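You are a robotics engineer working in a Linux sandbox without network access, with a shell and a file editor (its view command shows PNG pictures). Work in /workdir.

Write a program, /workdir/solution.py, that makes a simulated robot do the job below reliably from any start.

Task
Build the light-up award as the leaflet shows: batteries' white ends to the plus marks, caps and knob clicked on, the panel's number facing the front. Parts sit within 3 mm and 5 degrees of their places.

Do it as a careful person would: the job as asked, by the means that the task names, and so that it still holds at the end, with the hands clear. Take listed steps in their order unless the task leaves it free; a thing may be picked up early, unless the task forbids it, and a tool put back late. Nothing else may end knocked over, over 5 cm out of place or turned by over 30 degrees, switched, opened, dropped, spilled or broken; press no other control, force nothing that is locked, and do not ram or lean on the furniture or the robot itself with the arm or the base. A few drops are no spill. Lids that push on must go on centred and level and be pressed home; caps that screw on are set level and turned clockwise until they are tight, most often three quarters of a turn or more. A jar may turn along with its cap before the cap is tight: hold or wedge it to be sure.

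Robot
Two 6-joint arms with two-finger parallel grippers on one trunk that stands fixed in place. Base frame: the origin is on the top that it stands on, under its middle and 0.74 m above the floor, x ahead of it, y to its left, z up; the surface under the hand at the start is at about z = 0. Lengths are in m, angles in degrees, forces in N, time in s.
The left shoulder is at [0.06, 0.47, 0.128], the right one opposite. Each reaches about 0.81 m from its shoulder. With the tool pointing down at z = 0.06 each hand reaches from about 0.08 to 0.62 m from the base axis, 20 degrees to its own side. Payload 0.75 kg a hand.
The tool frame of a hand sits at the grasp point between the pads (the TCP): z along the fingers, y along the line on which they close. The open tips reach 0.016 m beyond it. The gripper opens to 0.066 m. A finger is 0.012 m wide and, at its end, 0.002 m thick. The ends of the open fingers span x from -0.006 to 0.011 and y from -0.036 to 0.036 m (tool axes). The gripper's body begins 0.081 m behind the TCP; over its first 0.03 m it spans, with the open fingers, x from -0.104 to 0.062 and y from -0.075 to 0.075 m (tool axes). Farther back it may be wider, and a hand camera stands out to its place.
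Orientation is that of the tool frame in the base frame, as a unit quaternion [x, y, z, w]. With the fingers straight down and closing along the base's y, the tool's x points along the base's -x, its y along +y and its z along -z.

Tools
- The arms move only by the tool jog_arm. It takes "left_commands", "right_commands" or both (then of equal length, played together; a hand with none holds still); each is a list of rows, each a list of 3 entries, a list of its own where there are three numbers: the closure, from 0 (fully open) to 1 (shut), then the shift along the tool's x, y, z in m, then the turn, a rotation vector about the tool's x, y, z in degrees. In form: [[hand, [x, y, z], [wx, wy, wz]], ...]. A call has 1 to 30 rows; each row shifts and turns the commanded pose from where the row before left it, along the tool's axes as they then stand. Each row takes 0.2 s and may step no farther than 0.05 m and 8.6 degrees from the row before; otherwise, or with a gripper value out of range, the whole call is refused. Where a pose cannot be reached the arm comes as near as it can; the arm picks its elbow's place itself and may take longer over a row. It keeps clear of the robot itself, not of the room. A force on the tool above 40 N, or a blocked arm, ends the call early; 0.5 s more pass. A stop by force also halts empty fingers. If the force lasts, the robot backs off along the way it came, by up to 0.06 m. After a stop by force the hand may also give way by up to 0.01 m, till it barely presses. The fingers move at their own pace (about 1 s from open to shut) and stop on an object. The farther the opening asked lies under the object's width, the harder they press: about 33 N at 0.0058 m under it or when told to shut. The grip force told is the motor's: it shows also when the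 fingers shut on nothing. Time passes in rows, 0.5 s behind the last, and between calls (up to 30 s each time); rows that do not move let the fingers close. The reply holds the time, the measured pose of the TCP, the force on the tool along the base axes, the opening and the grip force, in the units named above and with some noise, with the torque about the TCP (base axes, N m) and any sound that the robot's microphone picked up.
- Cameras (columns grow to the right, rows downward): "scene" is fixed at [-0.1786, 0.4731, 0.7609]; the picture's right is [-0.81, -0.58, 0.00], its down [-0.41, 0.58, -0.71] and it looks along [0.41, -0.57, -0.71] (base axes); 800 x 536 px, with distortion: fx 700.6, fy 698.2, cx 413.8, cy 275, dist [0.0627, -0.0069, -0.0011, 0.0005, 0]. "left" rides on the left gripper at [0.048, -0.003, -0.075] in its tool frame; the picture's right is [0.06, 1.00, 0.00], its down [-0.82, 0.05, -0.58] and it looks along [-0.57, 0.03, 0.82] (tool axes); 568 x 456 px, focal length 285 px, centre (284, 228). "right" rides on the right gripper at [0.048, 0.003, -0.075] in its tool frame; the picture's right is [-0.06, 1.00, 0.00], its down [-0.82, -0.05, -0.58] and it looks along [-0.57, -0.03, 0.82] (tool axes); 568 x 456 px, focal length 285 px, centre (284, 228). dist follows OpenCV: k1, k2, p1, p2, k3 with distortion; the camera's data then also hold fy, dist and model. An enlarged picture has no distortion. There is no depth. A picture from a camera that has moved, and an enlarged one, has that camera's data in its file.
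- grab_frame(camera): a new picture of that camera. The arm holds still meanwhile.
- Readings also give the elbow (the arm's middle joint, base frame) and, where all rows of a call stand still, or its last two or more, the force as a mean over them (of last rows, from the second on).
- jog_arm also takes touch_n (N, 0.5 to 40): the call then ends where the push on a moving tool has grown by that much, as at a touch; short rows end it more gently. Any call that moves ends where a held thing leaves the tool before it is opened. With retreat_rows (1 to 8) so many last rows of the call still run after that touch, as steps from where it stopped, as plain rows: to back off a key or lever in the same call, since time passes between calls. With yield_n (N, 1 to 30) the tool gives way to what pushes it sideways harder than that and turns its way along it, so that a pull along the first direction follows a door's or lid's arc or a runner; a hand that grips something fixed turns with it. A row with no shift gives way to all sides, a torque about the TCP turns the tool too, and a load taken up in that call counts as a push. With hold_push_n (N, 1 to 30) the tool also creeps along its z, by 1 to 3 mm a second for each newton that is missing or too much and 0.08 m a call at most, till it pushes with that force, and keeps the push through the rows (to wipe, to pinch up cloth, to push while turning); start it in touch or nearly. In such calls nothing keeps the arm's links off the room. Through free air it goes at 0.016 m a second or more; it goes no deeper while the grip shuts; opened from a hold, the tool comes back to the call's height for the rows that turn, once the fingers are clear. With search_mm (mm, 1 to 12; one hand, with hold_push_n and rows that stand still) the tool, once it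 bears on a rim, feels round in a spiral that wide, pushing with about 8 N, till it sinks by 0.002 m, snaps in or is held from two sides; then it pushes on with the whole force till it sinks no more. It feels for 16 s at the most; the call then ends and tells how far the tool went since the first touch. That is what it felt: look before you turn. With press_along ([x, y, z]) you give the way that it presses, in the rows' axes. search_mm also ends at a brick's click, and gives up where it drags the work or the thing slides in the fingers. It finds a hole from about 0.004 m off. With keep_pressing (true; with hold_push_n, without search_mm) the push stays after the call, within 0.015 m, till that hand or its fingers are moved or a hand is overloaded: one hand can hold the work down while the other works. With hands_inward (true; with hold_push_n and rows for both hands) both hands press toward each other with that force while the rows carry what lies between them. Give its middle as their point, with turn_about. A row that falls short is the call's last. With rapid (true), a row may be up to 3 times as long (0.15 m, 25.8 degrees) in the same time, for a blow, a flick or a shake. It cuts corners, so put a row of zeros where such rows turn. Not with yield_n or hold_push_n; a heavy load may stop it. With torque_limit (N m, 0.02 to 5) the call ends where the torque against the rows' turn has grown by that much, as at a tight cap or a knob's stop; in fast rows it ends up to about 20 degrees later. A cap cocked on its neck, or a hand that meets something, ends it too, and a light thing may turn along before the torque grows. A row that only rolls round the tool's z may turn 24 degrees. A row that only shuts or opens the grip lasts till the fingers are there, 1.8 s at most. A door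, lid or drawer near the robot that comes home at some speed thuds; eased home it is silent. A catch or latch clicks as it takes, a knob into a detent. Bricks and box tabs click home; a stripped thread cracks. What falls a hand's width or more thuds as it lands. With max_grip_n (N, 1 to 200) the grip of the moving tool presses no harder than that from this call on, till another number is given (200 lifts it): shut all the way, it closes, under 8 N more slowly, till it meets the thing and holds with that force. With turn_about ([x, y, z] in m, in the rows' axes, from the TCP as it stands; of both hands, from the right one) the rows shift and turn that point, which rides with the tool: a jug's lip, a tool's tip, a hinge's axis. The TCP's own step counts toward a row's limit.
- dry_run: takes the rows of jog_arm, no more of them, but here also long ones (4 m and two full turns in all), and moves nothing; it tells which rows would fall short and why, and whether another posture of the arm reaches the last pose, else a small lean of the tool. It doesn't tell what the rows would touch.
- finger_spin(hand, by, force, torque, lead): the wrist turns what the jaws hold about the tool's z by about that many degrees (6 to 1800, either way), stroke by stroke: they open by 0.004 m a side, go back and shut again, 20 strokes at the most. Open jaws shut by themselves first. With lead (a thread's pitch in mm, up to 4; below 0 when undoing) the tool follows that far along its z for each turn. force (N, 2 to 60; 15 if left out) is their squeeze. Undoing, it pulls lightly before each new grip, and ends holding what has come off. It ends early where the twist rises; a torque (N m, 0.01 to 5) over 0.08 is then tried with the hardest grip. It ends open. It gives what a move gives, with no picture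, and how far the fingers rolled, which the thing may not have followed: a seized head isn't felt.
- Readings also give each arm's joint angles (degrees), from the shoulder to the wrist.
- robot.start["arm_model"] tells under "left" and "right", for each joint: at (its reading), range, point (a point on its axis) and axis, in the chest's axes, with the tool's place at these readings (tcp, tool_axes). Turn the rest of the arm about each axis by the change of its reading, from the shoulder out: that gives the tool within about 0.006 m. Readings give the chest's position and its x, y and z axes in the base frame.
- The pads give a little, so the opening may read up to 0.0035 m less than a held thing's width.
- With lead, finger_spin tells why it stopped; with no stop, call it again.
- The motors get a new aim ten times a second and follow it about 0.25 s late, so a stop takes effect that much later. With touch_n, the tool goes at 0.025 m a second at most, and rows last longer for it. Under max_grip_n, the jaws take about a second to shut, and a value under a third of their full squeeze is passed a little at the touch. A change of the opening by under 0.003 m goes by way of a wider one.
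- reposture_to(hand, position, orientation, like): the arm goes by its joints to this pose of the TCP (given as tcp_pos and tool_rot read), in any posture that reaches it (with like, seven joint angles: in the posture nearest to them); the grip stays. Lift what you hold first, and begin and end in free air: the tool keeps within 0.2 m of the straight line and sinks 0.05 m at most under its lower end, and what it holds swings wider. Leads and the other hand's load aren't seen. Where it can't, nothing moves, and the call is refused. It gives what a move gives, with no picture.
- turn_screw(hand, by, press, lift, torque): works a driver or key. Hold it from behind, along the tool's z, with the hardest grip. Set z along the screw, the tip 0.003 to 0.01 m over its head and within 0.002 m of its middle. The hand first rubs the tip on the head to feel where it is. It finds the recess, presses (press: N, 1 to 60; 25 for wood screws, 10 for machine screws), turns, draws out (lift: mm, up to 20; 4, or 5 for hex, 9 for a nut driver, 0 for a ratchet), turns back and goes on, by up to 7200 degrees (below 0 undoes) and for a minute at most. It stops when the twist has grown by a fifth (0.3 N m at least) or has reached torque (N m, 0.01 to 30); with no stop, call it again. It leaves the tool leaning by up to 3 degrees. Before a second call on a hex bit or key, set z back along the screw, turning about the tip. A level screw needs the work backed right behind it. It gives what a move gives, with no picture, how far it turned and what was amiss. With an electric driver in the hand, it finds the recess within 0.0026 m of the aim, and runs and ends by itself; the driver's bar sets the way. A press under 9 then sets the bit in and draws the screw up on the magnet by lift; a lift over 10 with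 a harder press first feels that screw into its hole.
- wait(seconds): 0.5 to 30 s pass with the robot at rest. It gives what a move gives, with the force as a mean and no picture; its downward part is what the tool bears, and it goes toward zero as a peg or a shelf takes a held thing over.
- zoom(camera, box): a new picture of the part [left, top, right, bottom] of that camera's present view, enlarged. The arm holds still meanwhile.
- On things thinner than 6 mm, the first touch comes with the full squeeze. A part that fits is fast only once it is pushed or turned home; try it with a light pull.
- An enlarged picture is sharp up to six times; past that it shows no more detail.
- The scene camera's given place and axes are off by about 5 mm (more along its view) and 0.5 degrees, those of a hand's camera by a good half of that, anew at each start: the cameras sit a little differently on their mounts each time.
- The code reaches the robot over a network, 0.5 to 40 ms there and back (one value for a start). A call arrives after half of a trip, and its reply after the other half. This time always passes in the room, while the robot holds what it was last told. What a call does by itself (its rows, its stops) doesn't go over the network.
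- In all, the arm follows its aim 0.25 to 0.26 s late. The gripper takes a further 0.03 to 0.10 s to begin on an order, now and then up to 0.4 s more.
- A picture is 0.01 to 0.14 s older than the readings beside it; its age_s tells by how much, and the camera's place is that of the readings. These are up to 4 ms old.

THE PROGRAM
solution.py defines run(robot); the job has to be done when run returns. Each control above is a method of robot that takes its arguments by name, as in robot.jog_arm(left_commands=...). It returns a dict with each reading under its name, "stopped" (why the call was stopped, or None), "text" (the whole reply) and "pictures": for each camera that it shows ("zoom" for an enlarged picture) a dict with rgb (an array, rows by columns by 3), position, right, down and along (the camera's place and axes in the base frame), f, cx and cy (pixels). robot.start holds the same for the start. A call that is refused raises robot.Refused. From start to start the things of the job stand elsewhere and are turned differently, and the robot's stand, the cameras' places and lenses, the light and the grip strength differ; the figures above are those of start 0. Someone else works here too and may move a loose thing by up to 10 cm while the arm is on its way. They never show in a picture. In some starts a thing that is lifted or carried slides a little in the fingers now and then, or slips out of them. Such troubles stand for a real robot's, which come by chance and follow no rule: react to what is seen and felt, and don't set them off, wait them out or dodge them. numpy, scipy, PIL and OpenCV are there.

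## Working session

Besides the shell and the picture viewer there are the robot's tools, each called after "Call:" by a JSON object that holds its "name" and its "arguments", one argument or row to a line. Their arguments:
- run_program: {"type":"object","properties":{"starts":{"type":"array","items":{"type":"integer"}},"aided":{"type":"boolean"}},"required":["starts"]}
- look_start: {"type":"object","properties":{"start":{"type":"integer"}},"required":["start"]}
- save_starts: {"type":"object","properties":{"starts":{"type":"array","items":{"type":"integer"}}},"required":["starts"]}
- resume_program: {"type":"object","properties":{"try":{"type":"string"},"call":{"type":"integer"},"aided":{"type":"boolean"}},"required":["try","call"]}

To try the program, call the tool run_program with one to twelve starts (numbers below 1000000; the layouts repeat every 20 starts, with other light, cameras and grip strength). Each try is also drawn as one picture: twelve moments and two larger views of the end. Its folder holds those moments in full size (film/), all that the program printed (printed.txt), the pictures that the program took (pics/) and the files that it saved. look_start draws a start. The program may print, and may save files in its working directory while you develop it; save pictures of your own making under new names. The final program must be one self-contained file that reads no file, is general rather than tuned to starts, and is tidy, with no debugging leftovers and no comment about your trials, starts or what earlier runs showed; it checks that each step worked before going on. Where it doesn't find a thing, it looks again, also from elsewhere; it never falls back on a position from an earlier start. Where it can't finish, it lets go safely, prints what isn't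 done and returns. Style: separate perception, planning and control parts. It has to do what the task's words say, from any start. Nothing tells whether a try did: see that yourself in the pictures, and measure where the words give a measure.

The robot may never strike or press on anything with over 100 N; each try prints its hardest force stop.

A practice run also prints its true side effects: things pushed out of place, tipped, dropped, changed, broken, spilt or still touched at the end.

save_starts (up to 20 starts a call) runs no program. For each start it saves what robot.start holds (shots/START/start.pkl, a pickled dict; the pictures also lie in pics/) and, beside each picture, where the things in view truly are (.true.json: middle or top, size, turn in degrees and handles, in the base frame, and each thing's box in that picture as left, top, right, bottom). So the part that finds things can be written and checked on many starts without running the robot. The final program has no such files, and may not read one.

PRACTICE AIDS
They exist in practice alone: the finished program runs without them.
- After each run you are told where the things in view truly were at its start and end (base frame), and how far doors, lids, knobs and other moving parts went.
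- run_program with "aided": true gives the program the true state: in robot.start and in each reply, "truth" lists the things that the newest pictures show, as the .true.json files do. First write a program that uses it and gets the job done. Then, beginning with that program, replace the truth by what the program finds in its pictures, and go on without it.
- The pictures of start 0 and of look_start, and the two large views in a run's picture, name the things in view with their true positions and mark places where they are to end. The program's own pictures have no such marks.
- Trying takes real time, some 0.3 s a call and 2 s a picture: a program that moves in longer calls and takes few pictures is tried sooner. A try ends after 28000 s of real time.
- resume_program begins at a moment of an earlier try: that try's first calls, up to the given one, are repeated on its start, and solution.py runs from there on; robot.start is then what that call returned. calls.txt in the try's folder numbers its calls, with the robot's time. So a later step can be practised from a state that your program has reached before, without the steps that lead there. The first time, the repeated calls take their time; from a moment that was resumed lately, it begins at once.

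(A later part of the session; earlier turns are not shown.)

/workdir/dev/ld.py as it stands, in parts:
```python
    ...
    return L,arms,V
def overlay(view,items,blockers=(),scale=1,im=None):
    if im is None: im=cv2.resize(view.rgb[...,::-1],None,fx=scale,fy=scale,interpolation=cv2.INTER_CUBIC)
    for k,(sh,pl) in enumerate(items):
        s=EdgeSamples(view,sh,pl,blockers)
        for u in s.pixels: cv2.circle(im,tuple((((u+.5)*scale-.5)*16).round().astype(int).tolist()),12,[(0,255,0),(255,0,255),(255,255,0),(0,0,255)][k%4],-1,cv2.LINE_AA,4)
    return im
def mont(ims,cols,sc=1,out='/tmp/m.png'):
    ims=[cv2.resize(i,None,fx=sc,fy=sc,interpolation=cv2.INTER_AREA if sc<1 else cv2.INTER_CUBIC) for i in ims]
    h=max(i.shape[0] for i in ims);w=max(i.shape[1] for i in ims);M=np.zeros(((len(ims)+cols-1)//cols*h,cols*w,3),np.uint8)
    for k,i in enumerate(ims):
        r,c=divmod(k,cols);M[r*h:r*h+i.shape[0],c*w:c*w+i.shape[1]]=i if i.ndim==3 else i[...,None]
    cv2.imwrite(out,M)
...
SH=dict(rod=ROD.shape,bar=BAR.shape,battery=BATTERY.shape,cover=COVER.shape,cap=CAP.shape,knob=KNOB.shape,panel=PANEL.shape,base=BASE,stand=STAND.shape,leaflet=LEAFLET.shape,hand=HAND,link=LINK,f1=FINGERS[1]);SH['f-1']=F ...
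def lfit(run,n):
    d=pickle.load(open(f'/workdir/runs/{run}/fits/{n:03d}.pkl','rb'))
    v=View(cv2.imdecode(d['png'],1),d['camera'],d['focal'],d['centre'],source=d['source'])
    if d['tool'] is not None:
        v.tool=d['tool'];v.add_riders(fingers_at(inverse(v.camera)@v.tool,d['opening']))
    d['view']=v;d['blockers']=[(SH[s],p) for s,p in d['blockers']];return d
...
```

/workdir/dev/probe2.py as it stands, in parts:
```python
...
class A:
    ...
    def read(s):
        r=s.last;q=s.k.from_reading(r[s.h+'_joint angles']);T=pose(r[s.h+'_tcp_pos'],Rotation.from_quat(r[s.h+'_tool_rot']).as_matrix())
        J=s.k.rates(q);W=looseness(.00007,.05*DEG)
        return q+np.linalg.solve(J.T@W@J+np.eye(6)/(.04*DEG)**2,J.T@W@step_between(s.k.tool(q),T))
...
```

```bash
cd /workdir/dev && sed -n '176,410p' ../runs/039_start208/log.txt | grep "fit#\|glow\|FOUND\|PICK" | cut -c1-100 | awk '/glow/{printf " g%s",$3;next}{printf "\n%s",$0}' | sed 's/sd \[[^]]*\]*//' | cut -c1-110; cat > t102.py <<'E'
exec(open('ld.py').read())
import sys
ims=[]
for n in map(int,sys.argv[2:]):
    d=lfit(sys.argv[1],n);v=d['view']
    im=overlay(v,[(SH[d['shape']],d['place'])],d['blockers']);cv2.putText(im,str(n),(5,25),0,.8,(0,0,255),2);ims.append(im)
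mont(ims,3)
E
python t102.py 039_start208 14 15 17 22 23 24
```

```text
[154] FOUND LED bar [303.   296.15  31.  ] up -1.00
[154] PICK LED bar left STOP tilt 0 cost 5.6 [303.   296.15  31.  ]
[157]   fit#25 bar sup 0.61 n 49 d [ 3.3  0.   0.1 -0.3 -0.2 -1.2] 
[164]   fit#26 bar sup 0.63 n 49 d [-0.8  0.6  0.9  0.   0.1  1. ] 
[165]   fit#27 bar sup 0.97 n 47 d [-7.6  7.9  9.   0.5  0.5  1. ] 
[181]   fit#28 rod sup 0.86 n 185 d [ 3.3 -0.9 10.8 -0.1  0.1 -0.4]  g0.000
[181]   fit#29 rod sup 0.77 n 188 d [ 1.1  0.2  0.4  1.9 -0.4 -0.6]  g0.001
[181]   fit#30 rod sup 0.78 n 177 d [ 1.8 -5.6 -2.5  0.3 -0.1 -0.3]  g0.001 g0.044
[181] FOUND LED bar [366.79 288.07  22.  ] up 0.00
[181] PICK LED bar left STOP tilt 0 cost 7.1 [366.79 288.07  22.  ]
[184]   fit#31 bar sup 0.79 n 136 d [ 1.3 -0.   0.4  3.2 -0.6 -0.3] 
[191]   fit#32 bar sup 0.83 n 116 d [-2.8  0.5  1.   1.2 -1.5 -0.2] 
[215]   fit#33 rod sup 0.65 n 177 d [-1.1 -1.1  0.5  0.5 -0.5  0. ]  g0.001
[215]   fit#34 rod sup 0.58 n 177 d [ 0.1 -0.8  0.9  0.1 -0.1  0. ]  g0.000
[215]   fit#35 rod sup 0.80 n 188 d [-2.3 -2.   0.8  0.9  0.   0.2]  g0.001
[215]   fit#36 rod sup 0.95 n 188 d [-1.  -0.2  0.8  0.8 -0.8 -0.1]  g0.000 g0.000
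[217]   fit#37 rod sup 0.94 n 177 d [-1.9 -2.4  1.9 -1.1  0.8 -0. ]  g0.000 g0.002
[220]   fit#38 rod sup 0.92 n 158 d [ 5.3 11.6 14.7 -2.9  3.  -0.2]  g0.000 g0.008
[222]   fit#39 rod sup 0.57 n 133 d [-1.2 -2.2 -0.8  1.3  1.1 -0. ]  g0.000
[222] FOUND LED bar [307.88 296.69  31.  ] up -1.00
[222] PICK LED bar left STOP tilt 0 cost 8.6 [307.88 296.69  31.  ]
[225]   fit#40 bar sup 0.66 n 48 d [-0.7 -1.3  0.3  0.2  0.3  0.2] 
[233]   fit#41 bar sup 0.74 n 49 d [ 0.5 -0.5  4.2  3.   3.3 -0.2] 
[234]   fit#42 bar sup 0.96 n 46 d [-7.9  7.6  8.4  0.2  0.1  0.2] 
[252]   fit#43 rod sup 0.91 n 188 d [-2.6  1.3 -3.5 -0.6 -0.9 -0.3]  g0.001
[252]   fit#44 rod sup 0.87 n 188 d [-3.7  0.1 -1.1  0.2 -0.4 -0.3]  g0.000
[252]   fit#45 rod sup 0.90 n 188 d [-3.3 -1.1 -0.7 -0.1 -0.6 -0.2]  g0.001 g0.036
[252] FOUND LED bar [375.67 285.78  22.  ] up 0.00
[252] PICK LED bar left STOP tilt 0 cost 10.2 [375.67 285.78  22.  ]
[255]   fit#46 bar sup 0.94 n 145 d [-3.7  1.5  0.4  5.3  0.8 -0.2] 
[262]   fit#47 bar sup 0.87 n 121 d [ 2.8  0.1  0.9  0.4  1.2 -0.3] 
[285]   fit#48 rod sup 0.74 n 188 d [ 1.2 -0.3 -0.4  1.1 -1.  -0.5]  g0.001
[285]   fit#49 rod sup 0.85 n 177 d [ 1.  -1.   1.1  1.  -0.8 -0.4]  g0.001
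[285]   fit#50 rod sup 0.86 n 177 d [ 0.6 -1.3  1.4  0.9 -0.3 -0.3]  g0.000
[285]   fit#51 rod sup 0.84 n 182 d [ 2.5 -3.2  8.3  0.2 -0.1 -0.5]  g0.001
[287]   fit#52 rod sup 0.93 n 177 d [-0.2 -2.5  1.5 -0.9  0.9 -0.2]  g0.000 g0.001
[290]   fit#53 rod sup 0.59 n 177 d [ 3.2 -2.1  1.3 -0.2 -0.1 -0.2]  g0.000 g0.030
[290] FOUND LED bar [297.   296.64  22.  ] up 0.00
[290] PICK LED bar left STOP tilt 0 cost 11.6 [297.   296.64  22.  ]
[294]   fit#54 bar sup 0.73 n 136 d [ 1.7 -1.2  0.1 -1.6  0.3 -0.2] 
[300]   fit#55 bar sup 0.74 n 118 d [-0.5  1.4  3.1  1.7  0.9  0.1] 
[301]   fit#56 bar sup 0.76 n 112 d [-2.2  3.   3.9  0.7  0.7  0.1] 
[325]   fit#57 rod sup 0.82 n 177 d [ 0.2 -2.2 -1.   1.2 -0.6 -0.1]  g0.015
[325] FOUND LED bar [297.34 287.46  15.  ] up 1.00
[325] PICK LED bar left final tilt 0 cost 9.4 [297.34 287.46  15.  ]
```

```bash
cd /workdir/dev; ls; ls -la /tmp/m.png
```

```text
P.pkl
ba.py
bm.py
bm2.py
dbg.py
e1.py
e2.py
e3.py
e4.py
e5.py
e6.py
e7.py
final.py
fits.pkl
fits2.pkl
kin0.py
ld.py
lg.sh
lint.py
mk.sh
ok.py
old1
old2
old3
old4
p1.py
p2.py
p3.py
p4.py
p5.py
plot.py
probe2.py
probe3.py
probe_lib.py
rect.py
refine.py
s00_head.py
s05_kin.py
s10_kit.py
s11_parts.py
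s12_kinds.py
s20_fit.py
s22_find.py
s25_cal.py
s30_plan.py
s32_grasp.py
s40_hand.py
s50_crew.py
s55_gauge.py
s60_job.py
sub.py
t1.py
t10.py
t100.py
t101.py
t102.py
t103.py
t104.py
t11.py
t12.py
t13.py
t14.py
t15.py
t16.py
t17.py
t18.py
t19.py
t2.py
t20.py
t21.py
t22.py
t3.py
t30.py
t31.py
t32.py
t4.py
t40.py
t41.py
t42.py
t43.py
t44.py
t45.py
t5.py
t50.py
t51.py
t52.py
t6.py
t60.py
t61.py
t62.py
t7.py
t70.py
t71.py
t80.py
t81.py
t82.py
t83.py
t84.py
t85.py
t86.py
t90.py
t91.py
t92.py
t93.py
tb.py
-rw-r--r-- 1 agent agent 2322719 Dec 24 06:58 /tmp/m.png
```

View /tmp/m.png

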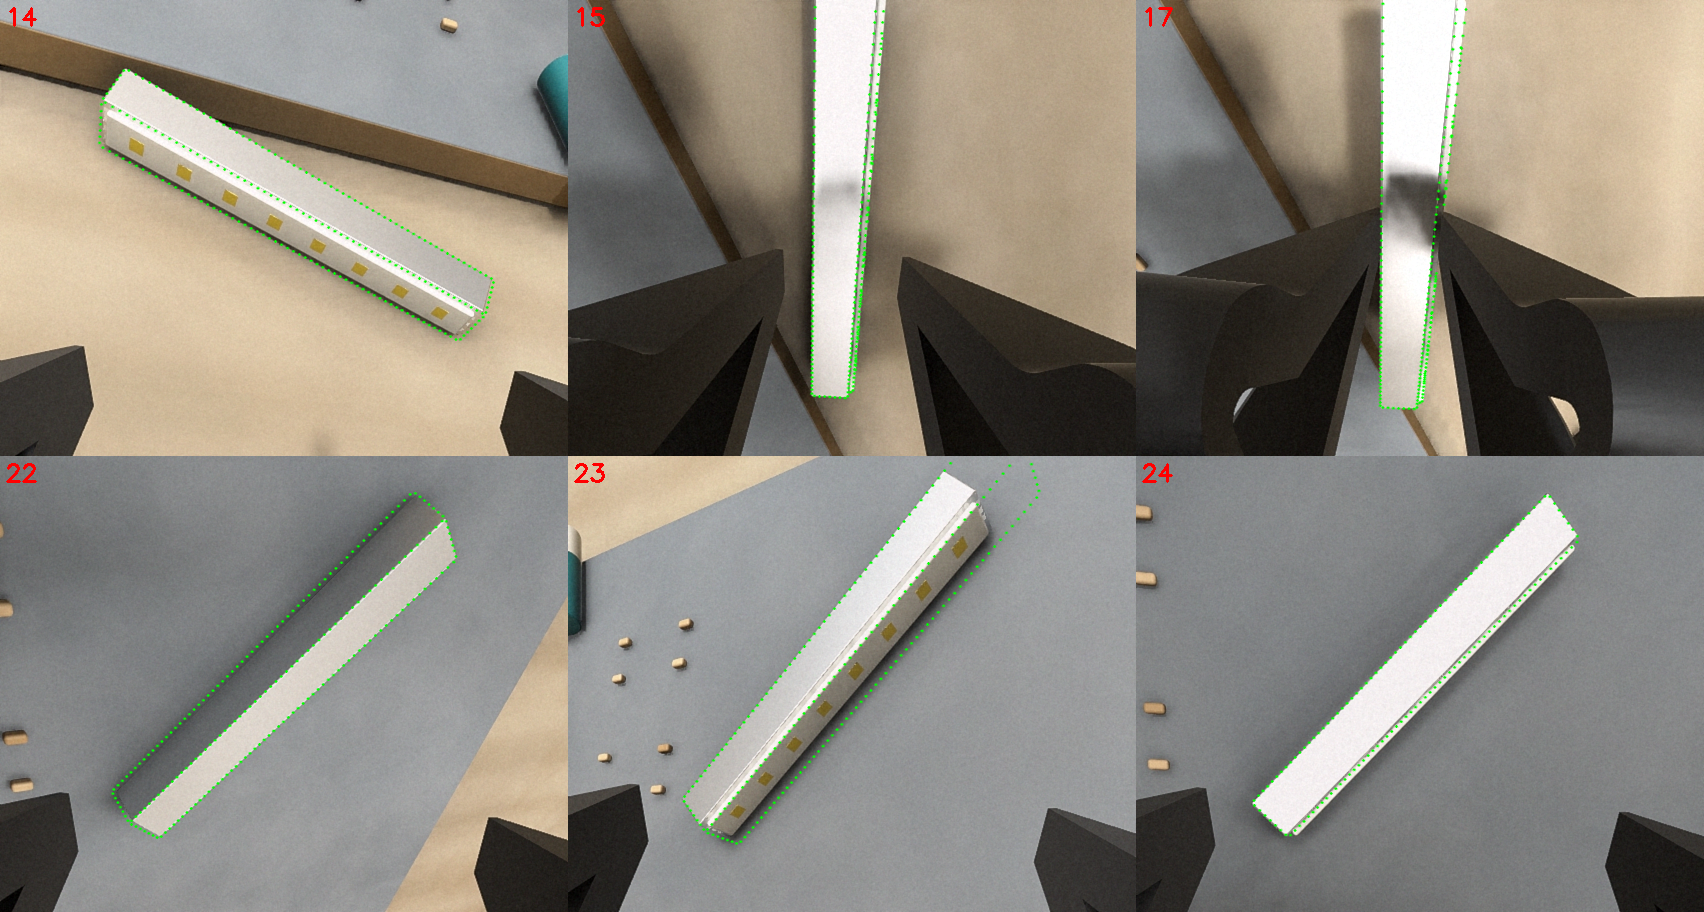

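```bash
cd /workdir/dev; cat s50_crew.py
```

```text
# ======================================================================================================================
# Control: both arms at the table, getting about and looking around
# ======================================================================================================================

class Crew:
    """The two hands: one works while the other waits to the side, or watches."""

    def __init__(self, robot, bench):
        self.bench = bench
        left, right = self.hands = [Hand(robot, side) for side in ('left', 'right')]
        left.partner, right.partner = right, left
        self.arms = [hand.arm for hand in self.hands]

    def nearest_first(self, point):
        return sorted(self.hands, key=lambda hand: np.linalg.norm(hand.arm.shoulder - point))

    def mover(self, hand, shunned=()):
        other = hand.partner
        obstacles = Obstacles(self.bench.solids(but=[hand.held, other.held]), [*other.body(), *other.load(), *shunned])
        return Mover(hand.arm, obstacles, hand.width, apply(hand.hold, hand.held.kind.skin) if hand.held else None)

    def try_going(self, hand, tool):
        goal = hand.arm.reach(tool, -2 * DEG)
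        legs = goal is not None and self.mover(hand).route(hand.joints, goal)
        if legs:
            hand.follow(*legs)
        return bool(legs)

    def go(self, hand, tool):
        if not self.try_going(hand, tool):
            self.park(hand.partner)
            self.park(hand)
            if not self.try_going(hand, tool):
                raise Setback(f'the {hand.side} arm finds no free way')

    def park(self, hand):
        place = pose([0.27, hand.arm.shoulder[1], 0.28], DOWN)
        if np.linalg.norm(difference(hand.tool, place)[:3]) > 0.04:
            self.try_going(hand, place)

    def tour(self, hand, tools, count=99):
        """Pictures from up to so many of some poses."""
        self.park(hand.partner)
        if not self.try_going(hand, raised(hand.tool, 0.03 if hand.tool[2, 3] < 0.1 else 0)):
            self.park(hand)
        hand.open_to(FULL_OPENING)
        return list(itertools.islice((hand.look() for tool in tools if self.try_going(hand, tool)), count))

    def view_from(self, hand, points, screens, *angles, shunned=()):
        """Takes a hand to a vantage from which nothing screens some points; False if there is none."""
        poses = vantage_poses(self.mover(hand, shunned), (points.min(axis=0) + points.max(axis=0)) / 2, *angles)
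        clear = (tool for tool in poses if hand.share_seen(tool, points, screens) > 0.9)
        return any(self.try_going(hand, tool) for tool in itertools.islice(clear, 8))


class Scout:
    """Calibrates the arms and finds the things."""

    LED_GLOW = 0.015
    BAR_RESTS = (AS_IT_IS, BAR_ON_ITS_SIDE, HALF_TURN @ BAR_ON_ITS_SIDE, BAR_UPSIDE_DOWN)       # the likeliest first

    def __init__(self, crew):
        self.crew, self.bench = crew, crew.bench
        self.chance = np.random.default_rng(0)

    def survey(self):
        for hand in self.crew.hands:
            self.crew.park(hand)
        tours = [self.crew.tour(hand, survey_poses(hand.arm)) for hand in self.crew.hands]
        for hand, views in zip(self.crew.hands, tours):
            self.bench.casts[hand.side] = colour_cast(views)
        calibration = self.calibrate_roughly(tours)
        views = tours[0] + tours[1]
        self.place_fixtures(views)
        for hand in self.crew.hands[::-1]:
            for count in (2, 5, 3, 3):
                if calibration.count(hand.arm) < 6 or count in (2, 5):
                    for view in self.look_over(hand, self.bench.base.place[:3, 3], count):
                        calibration.sight(view, calibration.base)
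                        views.append(view)
                    calibration.solve()
        self.bench.base.place = calibration.base
        self.place_fixtures(views)
        self.place_parts(self.bench.parts, Chart(self.bench, views))

    def look_over(self, hand, target, count):
        return self.crew.tour(hand, varied_poses(hand.arm, target, self.chance), count)

    def calibrate_roughly(self, tours):
        for _ in range(3):
            fits = [Chart(self.bench, views).find(BASE_KIND) for views in tours]
            if any(fits):
                break
            for hand, views in zip(self.crew.hands, tours):
                views += self.look_over(hand, self.chance.uniform([0.2, -0.15, 0], [0.4, 0.15, 0]), 4)
        else:
            raise Setback('the base is not to be seen')
        best = max(filter(None, fits), key=lambda fit: fit.support * fit.sought)
        calibration = Calibration(self.crew.arms, best.place)
        for fit, views in zip(fits, tours):
            calibration.fingers[views[0].arm] = sight_fingers(views)
            for view in views:
                calibration.sight(view, (fit or best).place)
        calibration.solve()
        self.bench.base.place = calibration.base
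        return calibration

    def place_fixtures(self, views):
        for view in views:
            view.repose()
        self.bench.leaflet.place = None
        for thing in (self.bench.leaflet, *self.bench.of_kind(PANEL)):
            self.place(thing, Chart(self.bench, views))

    def place(self, thing, chart):
        if thing.kind is PANEL:         # it is clear, and is found by its stand
            thing.place = self.bench.base.place @ at(*STAND_SPOT)
            fit = chart.confirm(STAND, thing.place)
        else:
            taken = [other for other in self.bench.of_kind(thing.kind) if other is not thing and other.sure]
            fit = chart.find(ROD if thing.kind is BAR else thing.kind, taken)
            if fit:
                thing.place = self.bench.grounded(thing.kind, fit.place)
        thing.sure = fit is not None

    def place_parts(self, parts, chart):
        for thing in parts:
            self.place(thing, chart)
        for thing in parts:
            if thing.kind is BAR and thing.sure:
                self.find_leds(thing, chart.best_views(ROD, thing.place, 5))

    def search(self, thing):
        """Looks for a part around where it was last seen, then all over the table."""
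        if thing.place is not None:
            last = thing.place[:3, 3]
            views = self.look_over(self.crew.nearest_first(last)[0], last, 4)
            self.place_parts([thing], Chart(self.bench, views, (last[:2] - 0.2, last[:2] + 0.2), least_merit=0.18))
        if not thing.sure:
            self.review()
        if not thing.sure:
            raise Setback(f'the {thing.kind.name} is not to be seen')

    def review(self):
        """Looks all over the table again, from a little elsewhere, and finds all loose parts anew."""
        views = []
        for hand in self.crew.hands:
            aside = self.chance.uniform([-0.03, -0.04, 0], [0.03, 0.04, 0.03])
            views += self.crew.tour(hand, [shifted(tool, aside) for tool in survey_poses(hand.arm)])
        loose = [thing for thing in self.bench.parts if thing.seat is None]
        for thing in loose:
            thing.sure = False
        self.place_parts(loose, Chart(self.bench, views))

    def find_leds(self, bar, views):
        """Finds out which way up the bar lies: by the face that shows its LEDs, or else by those that show none."""
        glows, bar.sure = np.full(len(self.BAR_RESTS), math.nan), False
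        for view in itertools.chain(views, self.looks_around(bar)):
            fit = measure([view], ROD.shape, bar.place, 12 * MM, looseness([0.01, 0.01, 0.003], 1 * DEG))
            if fit.support > 0.5:
                glows = np.fmax(glows, [led_glow(view, fit.place @ rest) for rest in self.BAR_RESTS])
            if (glows > self.LED_GLOW).any():
                break
        likeliest = np.where(np.isnan(glows), self.LED_GLOW, glows).argmax()
        bar.place, bar.sure = bar.place @ self.BAR_RESTS[likeliest], True

    def looks_around(self, bar):
        """Close pictures of the bar's top and of both its sides, as far as a hand can get them."""
        points, across = apply(bar.place, BAR.skin), heading(bar.place[:3, 0])
        for side, dips in ((0, (45, 55, 35)), (180, (45, 55, 35)), (90, (80, 70))):
            azimuths = across + (side + np.array([0, -20, 20, -35, 35])) * DEG
            for hand in self.crew.nearest_first(bar.place[:3, 3]):
                self.crew.park(hand.partner)
                if self.crew.view_from(hand, points, self.bench.placed(but=[bar]), azimuths, np.array(dips) * DEG,
                                       (0.2, 0.27)):
                    yield hand.look_at(points, 0.025)
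                    break
```

```bash
cd /workdir/dev; cat s60_job.py
```

```text
# ======================================================================================================================
# The job
# ======================================================================================================================

TROUBLES = (Setback, ValueError, cv2.error)     # the last two: pictures that show too little to compute with
TRIES = 10              # handlings and setbacks for one seat
REPEAT_COST = 1.5       # the surcharge on a hand for each try that it has had at a part, after the first
DITHERS = ((0, 0), (0.7, 0), (-0.7, 0), (0, 0), (0, 0.6), (0, -0.6))    # mm along and across the jaws, by approach


def squared_up(hold, grip):
    """A part's pose in the tool's frame once the jaws have centred it and turned it flat against them."""
    across = grip.holding[:3, 1]
    rotation = turn_onto(hold[:3, :3] @ across, Y_AXIS) @ hold[:3, :3]
    pinched = apply(grip.holding, FINGERTIPS)
    return pose(apply(hold, pinched) * [1, 0, 1] - rotation @ pinched, rotation)


def sits_in(kind, seat, place):
    """Whether a part at a place is down in a seat, within what the seat's play and the camera's error explain."""
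    if place is None:
        return False
    miss = min((difference(seat @ twin, place, kind.middle) for twin in kind.twins), key=lambda miss: abs(miss[5]))
    height = (apply(place, kind.skin)[:, 2] - apply(seat, kind.skin)[:, 2]).max()
    return np.linalg.norm(miss[:2]) < 4.5 * MM and abs(miss[5]) < 10 * DEG and height < 4 * MM


class Builder:
    """Takes the leaflet's steps in their order, and repeats one that did not work."""

    def __init__(self, robot):
        self.bench = Bench()
        self.crew = Crew(robot, self.bench)
        self.scout = Scout(self.crew)
        self.uses = collections.Counter()       # of each arm, since the last part was built in

    def build(self):
        if not any(self.attempt('finding the kit', self.scout.survey) for _ in range(3)):
            raise Setback('the kit was not found')
        tries = collections.Counter()
        while self.bench.open_seats():
            kind, index = step = self.bench.open_seats()[0]
            tries[step] += 1
            if tries[step] > TRIES:
                raise Setback(f'fitting the {kind.name} did not work')
            self.attempt(f'fitting the {kind.name}', self.advance, kind, kind.seats[index])

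    def attempt(self, title, step, *arguments):
        try:
            self.free_hands()
            step(*arguments)
        except TROUBLES as trouble:
            print(f'While {title}, {trouble}.')
            return False
        return True

    def choose(self, kind, seat):
        """The loose part that is easiest to bring to a seat, and the first handling on its way."""
        loose = [thing for thing in self.bench.of_kind(kind) if thing.seat is None]
        for thing in loose:
            if not thing.sure:
                self.scout.search(thing)
        arms = {arm: REPEAT_COST * max(self.uses[arm] - 1, 0) for arm in self.crew.arms}
        ways = [(thing, plan_way(arms, self.bench, thing, self.bench.base.place @ seat)) for thing in loose]
        thing, handling = min(ways, key=lambda way: way[1].cost if way[1] else math.inf)
        if handling is None:
            self.scout.review()
            raise Setback('no hand can get at it')
        self.uses[handling.arm] += 1
        return thing, handling

    def advance(self, kind, seat):
        """Brings a loose part one handling nearer to a seat."""
        thing, handling = self.choose(kind, seat)
        hand = self.crew.hands[self.crew.arms.index(handling.arm)]
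        self.crew.park(hand.partner)
        gauge = (Onlooker if kind is PANEL else Gauge)(self.crew, hand, kind,
                                                       inverse(self.bench.base.place) @ handling.goal)
        if kind is COVER and handling.final and not sits_in(kind, handling.goal, thing.place):
            self.look_inside(hand, gauge, handling.goal @ handling.grip.holding)
        hand.grip, thing.place = handling.grip, handling.start
        self.sight_before_taking(hand, thing, gauge)
        if handling.final and sits_in(kind, handling.goal, thing.place):
            self.verify(hand, thing, gauge, hand.snaps)
        elif handling.final:
            self.pick(hand, thing)
            self.insert(hand, thing, gauge)
        else:
            self.pick(hand, thing)
            self.set_down(hand, handling.goal @ inverse(hand.hold))

    def look_inside(self, hand, gauge, tool):
        """Sights the base from above the pose at which the cover will hide it, and checks what is built into it."""
        self.crew.go(hand, raised(tool, COVER.lead_in + SIGHTING_HEIGHT))
        hand.open_to(FULL_OPENING)
        view = gauge.sight_base()
        for thing in self.bench.parts:
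            if thing.seat is not None and view.share_shown(apply(gauge.base @ thing.seat, thing.kind.skin)) > 0.6:
                if gauge.find_part(view, thing.kind, thing.seat) is None:
                    thing.seat, thing.sure = None, False
                    raise Setback(f'the {thing.kind.name} under it is not in its seat')

    # ---- taking a part, and putting it down

    def sight_before_taking(self, hand, thing, gauge):
        """Hovers over a part and measures where it is; a panel that was left in the slot is seen by the other hand."""
        hand.open_to(hand.grip.taking)
        self.crew.go(hand, raised(thing.place @ hand.grip.closing, HOVER))
        if thing.kind is PANEL and self.bench.base.covers(thing.place[:3, 3]):
            self.note_at_seat(thing, gauge.sight_part())
        else:
            self.sight_loose(hand, thing)

    def sight_loose(self, hand, thing):
        kind, last = STAND if thing.kind is PANEL else thing.kind, thing.place
        view = hand.look_at(apply(last, kind.shape.corners()), 16 * MM)
        guesses = [pose(last[:3, 3], rot_z(yaw * DEG) @ last[:3, :3])
                   for yaw in ((0,) if kind in (CAP, KNOB) else (0, -5, 5))]
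        fallen = last[2, 2] < 0.7       # its edges then tell its height less well than the ground does
        doubts = np.array([10, 10, 0.4 if fallen else 3]) * MM, np.array([1.5, 1.5, 6]) * DEG
        fit = match_lying(view, kind, guesses, 13 * MM, doubts, self.bench.placed(but=[thing]))
        if fit.support < 0.55:
            thing.sure = False
            raise Setback('it is no longer where it was seen')
        thing.place = upright(kind, fit.place)
        if kind is BATTERY and wrong_way_round(view, thing.place):
            thing.place = thing.place @ HALF_TURN
            raise Setback('it lies the other way round')
        shift = difference(last, thing.place, kind.middle)
        if np.linalg.norm(shift[:3]) > 8 * MM or np.linalg.norm(shift[3:]) > 9 * DEG:
            raise Setback('it does not lie quite as it was seen')

    def pick(self, hand, thing):
        grip = hand.grip
        goal = thing.place @ grip.closing
        hand.slide(raised(goal, 0.02))
        hand.aim(goal, FINGERTIPS, tolerance((1.8, 1.8, 4), 2.5), 3 * MM)
        if hand.sink_to(goal, FINGERTIPS, 1 * MM) < 4 * MM:
            hand.shut()
        if abs(hand.width + 1.5 * MM - grip.width) > 3.5 * MM:
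            hand.open_to(grip.taking)
            hand.rise(HOVER)
            thing.sure = False
            raise Setback('the fingers did not get it')
        hand.held, hand.taken_at = thing, hand.tool
        hand.hold = squared_up(inverse(hand.tool) @ thing.place, grip)
        if thing.kind is PANEL:
            hand.rise(HOVER)
        else:
            hand.rise(SIGHTING_HEIGHT)
            weigh_up(hand)

    def set_down(self, hand, goal):
        """Lowers the held part, with the tool at a goal, until it touches; the fingers leave it lengthwise."""
        thing = hand.held
        rim = raised(goal, STAND_DEPTH * MM * (thing.kind is PANEL))
        self.crew.go(hand, raised(rim, SIGHTING_HEIGHT))
        hand.aim(rim, FINGERTIPS, tolerance(4, 1.5), 6 * MM)
        if thing.kind is PANEL:
            hand.feel_in(rim, apply(hand.hold, PANEL.foot), tolerance((1, 2, 50), 4, thing.place))
        hand.push_down(hand.TOUCH, goal[2, 3] - 15 * MM)
        if thing.kind is not PANEL:
            place = upright(thing.kind, hand.tool @ hand.hold)
            thing.place = self.bench.grounded(thing.kind, place)
            thing.sure = thing.kind is not BAR and angle_between(place[:3, 2], Z_AXIS) < 8 * DEG
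        hand.open_to(hand.grip.leaving)
        hand.slide(hand.tool @ pose([0, 0, -HOVER]))

    def free_hands(self):
        """Puts back what a hand still holds after a setback, and notes where anything fell that it lost."""
        for hand in self.crew.hands:
            if hand.held and hand.still_holds():
                self.set_down(hand, hand.taken_at)
            elif hand.held:
                self.write_off(hand.held, hand.tool @ hand.hold)
                hand.open_to(hand.grip.taking)

    def write_off(self, thing, near):
        """Notes that a part has to be sought, under a pose; the panel can be taken only from its stand."""
        thing.sure = False
        if thing.kind is not PANEL:
            thing.place = pose([*near[:2, 3], self.bench.ground(near[:2, 3])], near[:3, :3])

    # ---- building a part in

    def insert(self, hand, thing, gauge):
        kind, snaps = thing.kind, hand.snaps
        self.crew.go(hand, gauge.lookout())
        for dither in DITHERS:
            try:
                if self.approach(hand, gauge, rot_z(heading(hand.tool[:3, 0]))[:, :2] @ dither * MM):
                    break
            except Setback as setback:
                print(f'While bringing in the {kind.name}, {setback}.')
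                if not hand.still_holds():
                    break
            hand.rise(SIGHTING_HEIGHT - hand.height_over(gauge.entry(), gauge.foot()))
            if np.linalg.norm(tolerance(10, 12) @ difference(AS_IT_IS, hand.hold @ hand.grip.holding, FINGERTIPS)) > 1:
                raise Setback('it has slid too far in the fingers')
        else:
            raise Setback('it does not go in')
        if kind is PANEL and hand.still_holds():
            thing.place = self.bench.base.place @ gauge.seat
            self.leave_upright(hand, gauge)
        else:
            self.write_off(thing, hand.tool @ hand.hold)
        hand.open_to(hand.grip.leaving)
        hand.rise(HOVER)
        self.verify(hand, thing, gauge, snaps)

    def approach(self, hand, gauge, aside):
        """One try at bringing the held part down into its seat and pushing it home."""
        kind = gauge.kind
        for _ in range(3):
            gauge.sight_from_above()
            if np.linalg.norm(tolerance(8, 4) @ difference(hand.tool, gauge.lookout())) < 1:
                break
            hand.slide(gauge.lookout())
        hand.aim(gauge.entry(), gauge.foot(), tolerance((1.5, 1.5, 4), (1, 1, kind.play[4] + 0.3)), 10 * MM)
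        hand.sink_to(gauge.entry(), gauge.foot(), 7 * MM)
        gauge.sight_from_near()
        entry, foot = shifted(gauge.entry(), aside), gauge.foot()
        if not hand.feel_in(entry, foot, tolerance((*kind.play[:2], 100), kind.play[2:], gauge.base)):
            return False
        snapped = hand.push_down(kind.push, entry[2, 3] - kind.lead_in - 8 * MM)
        return snapped or hand.height_over(entry, foot) + kind.lead_in < 2.5 * MM

    def leave_upright(self, hand, gauge):
        """The slot has play enough for the panel to stay leaning; between barely open fingers it rights itself."""
        for _ in range(5):
            hand.open_to(hand.grip.width + 2.5 * MM)
            hand.open_to(hand.grip.leaving)
            place = gauge.sight_part()
            lean = 0.0 if place is None else difference(gauge.seat, place, PANEL.middle)[0]
            if abs(lean) < 1.5 * MM:
                break
            goal = shifted(hand.tool, -0.6 * lean * gauge.base[:3, 0])
            hand.home_in(goal, FINGERTIPS, tolerance((0.6, 3, 10), 5, gauge.base), joints=hand.FINE_JOINTS)

    def verify(self, hand, thing, gauge, snaps):
        """Looks whether a part that was let go sits in its seat, and presses one home that has not snapped in."""
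        kind = thing.kind
        place = gauge.sight_part()
        over_seat = place is not None and np.linalg.norm(place[:2, 3] - gauge.aimed[:2, 3]) < 4.5 * MM
        if kind.clicks and over_seat and (hand.snaps == snaps or not sits_in(kind, gauge.aimed, place)):
            self.press(hand, gauge)
            place = gauge.sight_part()
        self.note_at_seat(thing, place)
        if not sits_in(kind, gauge.aimed, place):
            raise Setback('it is not down in its seat')
        thing.place, thing.seat = self.bench.base.place @ gauge.seat, gauge.seat
        self.uses.clear()

    def note_at_seat(self, thing, place):
        if place is None:
            raise Setback('it is not to be seen in its seat')
        thing.place, thing.sure = self.bench.base.place @ place, True

    def press(self, hand, gauge):
        """Presses on the top of a part with the shut fingers."""
        goal = pose(apply(gauge.base @ gauge.aimed, gauge.kind.top), hand.tool[:3, :3]) @ pose(-FINGERTIPS)
        hand.shut()
        hand.aim(goal, FINGERTIPS, tolerance((1.5, 1.5, 4), 10), 12 * MM)
        hand.push_down(gauge.kind.push + 6, goal[2, 3] - 6 * MM)
        hand.rise(HOVER)
        hand.open_to(hand.grip.taking)

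    # ---- the end

    def stand_clear(self):
        """Lets go of anything still held, at worst on what lies under it, and takes both hands out of the way."""
        with contextlib.suppress(*TROUBLES):
            self.free_hands()
        for hand in sorted(self.crew.hands, key=lambda hand: hand.tool[2, 3]):
            with contextlib.suppress(*TROUBLES):
                if hand.held:
                    hand.push_down(hand.TOUCH, 0.0)
                    hand.open_to(hand.grip.taking)
                self.crew.park(hand)

    def undone(self):
        return [thing.kind.name for thing in self.bench.parts if thing.seat is None]


def run(robot):
    builder = Builder(robot)
    try:
        builder.build()
    except (Setback, robot.Refused) as trouble:
        print(f'Giving up: {trouble}.')
    builder.stand_clear()
    print(f"Not built in: {', '.join(builder.undone())}." if builder.undone() else 'The award is built.')
```

```bash
cd /workdir/dev; cat s22_find.py; cat lg.sh
```

```text
# ======================================================================================================================
# Perception: finding things by their paints, and confirming them by their edges
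# ======================================================================================================================

CELL = 2 * MM
TABLE_AREA = (np.array([0.02, -0.72]), np.array([0.78, 0.72]))


def log_colours(tones):
    """Redness, yellowness and lightness, on scales on which the exposure and the colour cast only add a constant."""
    logs = np.log(tones - 15)
    return np.stack([logs[..., 0] - logs[..., 1], logs[..., 1] - logs[..., 2], logs.mean(axis=-1)], axis=-1)


def colour_cast(views):
    """The redness and yellowness that a camera gives to grey things."""
    colours = np.vstack([log_colours(view.tones[::6, ::6][view.valid[::6, ::6]]) for view in views])
    colours = colours[(colours[:, 2] > math.log(80)) & (colours[:, 2] < math.log(200)), :2]
    cast = np.percentile(colours, 15, axis=0)
    for width in (0.1, 0.06, 0.04):
        cast = np.median(colours[np.linalg.norm(colours - cast, axis=1) < width], axis=0)
    return cast


def paint_share(paint, colours):
    """How much each colour, taken against the board's grey, looks like a paint."""
    red, yellow, light = np.moveaxis(colours, -1, 0)
    grey = 1 - ramp(np.hypot(red, yellow), 0.07, 0.15)
    return {'teal': lambda: ramp(-red, 0.06, 0.2),
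            'brass': lambda: ramp(yellow, 0.38, 0.52),
            'pine': lambda: ramp(yellow, 0.2, 0.26) * (1 - ramp(yellow, 0.45, 0.55)),
            'walnut': lambda: ramp(red - yellow, 0.0, 0.07) * ramp(red, 0.1, 0.18),
            'white': lambda: grey * ramp(light, 0.12, 0.36),
            'paper': lambda: (1 - ramp(np.hypot(red, yellow), 0.1, 0.18)) * ramp(light, 0.1, 0.3),
            'dark': lambda: grey * ramp(-light, 0.12, 0.5)}[paint]()


def stencil(outline, yaw, half):
    """Weights whose sum over a chart is high where an outline is filled and its surroundings are not."""
    inside = np.zeros((2 * half + 1,) * 2, np.uint8)
    corners = outline @ rot_z(yaw)[:2, :2].T * MM / CELL + half
    cv2.fillConvexPoly(inside, (corners[:, ::-1] * 16).round().astype(np.int32), 1, shift=4)
    apart = cv2.distanceTransform(1 - inside, cv2.DIST_L2, 3)
    around = (apart > 2) & (apart < 6)
    return (inside / inside.sum() - 1.2 * around / around.sum()).astype(np.float32)


def upright_trust(place, shift, tilt):
    """Like looseness, but with the doubts given along the room's axes."""
    axes = np.kron(np.eye(2), place[:3, :3])
    return axes.T @ looseness(shift, tilt) @ axes


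def match_lying(view, kind, guesses, reach, doubts, blockers):
    """Finds a thing on the ground near some guesses; a round part that fits badly is tried in every way to lie."""
    def match(poses):
        return match_shape([view], kind.shape, poses, reach, upright_trust(poses[0], *doubts), blockers)

    fit = match(guesses)
    if kind in (CAP, KNOB) and fit.support < 0.85:
        spot = pose([*apply(guesses[0], kind.middle)[:2], apply(guesses[0], kind.skin)[:, 2].min()])
        other = max((match([spot @ yaw @ rest for yaw in ANY_YAW]) for rest in kind.lies), key=lambda fit: fit.support)
        if other.support > fit.support + 0.08:
            return other
    return fit


def board_lightness(view, cast):
    """How light the board would look in a view."""
    pixels = np.argwhere(view.valid[::8, ::8])[:, ::-1] * 8
    flat = view.on_level(pixels, BOARD_TOP)[:, :2]
    on_table = ((flat > TABLE_AREA[0]) & (flat < TABLE_AREA[1])).all(axis=1)
    colours = log_colours(view.tones[pixels[:, 1], pixels[:, 0]])[on_table if on_table.any() else slice(None)]
    return np.percentile(colours[:, 2] - 0.15 * ramp(colours[:, 1] - cast[1], 0.05, 0.15), 45)


class Chart:
    """Some views of the table, laid together as a map of colours in which things are sought."""

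    HEIGHT = 11 * MM
    LEAST_PAINT, LEAST_SUPPORT = 0.12, 0.55

    def __init__(self, bench, views, area=TABLE_AREA, least_merit=0.0):
        self.views, self.screens, self.least_merit = views, bench.screens(), least_merit
        low, high = np.maximum(area[0], TABLE_AREA[0]), np.minimum(area[1], TABLE_AREA[1])
        flat = np.moveaxis(np.mgrid[low[0]:high[0]:CELL, low[1]:high[1]:CELL], 0, -1)
        self.ground = np.dstack([flat, bench.ground(flat)])
        self.layers, self.weights = [], np.full(flat.shape[:2], 1e-3)
        points = self.ground + Z_AXIS * self.HEIGHT
        for view in views:
            view = view.coarser(points.mean(axis=(0, 1)), CELL / 2).without(self.screens)
            pixels, cast = view.project(points), bench.casts[view.source]
            shown = view.shows(pixels)
            if shown.any():
                colours = log_colours(view.sample(pixels)[shown]) - np.r_[cast, board_lightness(view, cast)]
                weight = unit(points[shown] - view.eye)[:, 2] ** 4
                self.layers.append((shown, weight, colours.astype(np.float32)))
                self.weights[shown] += weight

    def paint(self, name):
        total = np.zeros_like(self.weights)
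        for shown, weight, colours in self.layers:
            total[shown] += weight * paint_share(name, colours)
        return (total / self.weights).astype(np.float32)

    def spots(self, kind):
        """The places where the paints look most like the kind: (score, frame on the ground), best first."""
        paints = [self.paint(name) for name, _ in kind.patches]
        extent = max(np.linalg.norm(outline, axis=1).max() for _, outline in kind.patches) * MM
        best, yaws = np.full(self.weights.shape, -1, np.float32), np.zeros(self.weights.shape)
        for yaw in kind.yaws:
            scores = [np.maximum(cv2.filter2D(paint, -1, stencil(outline, yaw, int(extent / CELL) + 7),
                                              borderType=cv2.BORDER_CONSTANT), 0)
                      for paint, (_, outline) in zip(paints, kind.patches)]
            score = scores[0] * (0.5 + 0.5 * scores[-1] if len(scores) > 1 else 1)
            yaws[score > best] = yaw
            best = np.maximum(best, score)
        while best.max() > self.LEAST_PAINT:
            index = np.unravel_index(best.argmax(), best.shape)
            yield float(best[index]), pose(self.ground[index], rot_z(yaws[index]))
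            apart = np.linalg.norm(self.ground[..., :2] - self.ground[index][:2], axis=2)
            best[apart < max(0.6 * extent, 0.014)] = -1

    def best_views(self, kind, place, count):
        """The views that show most of a placed thing, and show it largest."""
        points = apply(place, kind.shape.edges[::5, :3])

        def merit(view):
            shown = view.shows(view.project(points)) & ~view.hidden(points, self.screens)
            ray = place[:3, 3] - view.eye
            return shown.mean() ** 3 * view.focal * -unit(ray)[2] / np.linalg.norm(ray)

        merits = np.array([merit(view) for view in self.views])
        return [self.views[index] for index in np.argsort(-merits)[:count] if merits[index] > 0]

    def confirm(self, kind, spot):
        """The best fit of the kind's edges near a spot, or None if they are not there."""
        yaws = (0, -4 * DEG, 4 * DEG) if len(kind.yaws) > 1 else (0,)
        guesses = [spot @ pose(rotation=rot_z(yaw)) @ rest for rest in kind.rests for yaw in yaws]
        doubts = [0.02, 0.02, 0.004], np.array([2, 2, 10]) * DEG
        fits = [match_lying(view, kind, guesses, 0.008 + 0.1 * kind.radius, doubts, self.screens)
                for view in self.best_views(kind, guesses[0], 2)]
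        best = max(fits, key=lambda fit: fit.support * fit.sought, default=None)
        return best if best and best.support >= self.LEAST_SUPPORT else None

    def find(self, kind, taken=()):
        """The fit of the likeliest thing of a kind that is none of some things already found, or None."""
        def free(place):
            return not any(thing.covers(apply(place, kind.middle)) for thing in taken)

        best, best_merit = None, self.least_merit
        for score, spot in itertools.islice((option for option in self.spots(kind) if free(option[1])), 5):
            if score <= best_merit:
                break
            fit = self.confirm(kind, spot)
            if fit and free(fit.place) and score * fit.support ** 2 > best_merit:
                best, best_merit = fit, score * fit.support ** 2
        return best


def measure(views, shape, guess, reach, trust, blockers=(), turns=((0, 0, 0),)):
    """Finds a shape within a reach of a guessed pose, trying it turned about its middle (degrees, the room's axes)."""
    middle = apply(guess, shape.corners().mean(axis=0))
    guesses = [pose(middle, turn(np.array(degrees) * DEG)) @ pose(-middle) @ guess for degrees in turns]
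    return match_shape(views, shape, guesses, reach, trust, blockers)


def led_glow(view, place):
    """How strongly the row of yellow LEDs shows on a bar at a pose; not a number where that face is out of sight."""
    along = np.arange(-4 * LED_PITCH, 4 * LED_PITCH)
    points = apply(place, np.array([[(x, y, LED_LEVEL) for y in along] for x in (-1.5, 0, 1.5)]) * MM)
    pixels = view.project(points)
    shown = view.shows(pixels)
    if shown.mean() < 0.6 or unit(view.eye - points.mean(axis=(0, 1))) @ place[:3, 2] < 0.35:
        return math.nan
    yellow = log_colours(view.sample(pixels))[..., 1]
    return abs((shown * (yellow - yellow[shown].mean()) * np.exp(2j * math.pi * along / LED_PITCH)).sum()) / shown.sum()


def wrong_way_round(view, place):
    """Whether a battery shows its teal end where its white one should be."""
    spots = np.array([[(x, end * y, 5) for x in (-3, 0, 3) for y in range(12, 22)] for end in (-1, 1)]) * MM
    white_end, teal_end = log_colours(view.sample(view.project(apply(place, spots))))[..., 0].mean(axis=1)
    return white_end < teal_end - 0.05


def upright(kind, place):
    """The pose of a thing, with a battery's arbitrary roll taken out."""
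    if kind is not BATTERY:
        return place
    return place @ pose(rotation=rot_y(math.atan2(place[2, 0], place[2, 2])))
#!/bin/bash
# lg.sh run [from to] : brief log ; with from/to the full one
f=$(ls -d /workdir/runs/$1*/ | head -1)log.txt
if [ -n "$2" ]; then awk -F'[][]' -v a=$2 -v b=$3 '$2>=a && $2<=b' $f | cut -c1-140; else grep -E 'SETBACK|STOPPED|SEARCH|REVIEW| UP |FOUND|PICK|FEEL|APPROACH|CHECK|PRESS|SETDOWN|INSIDE|END|Error|SOUND|File' $f | cut -c1-130; fi
```

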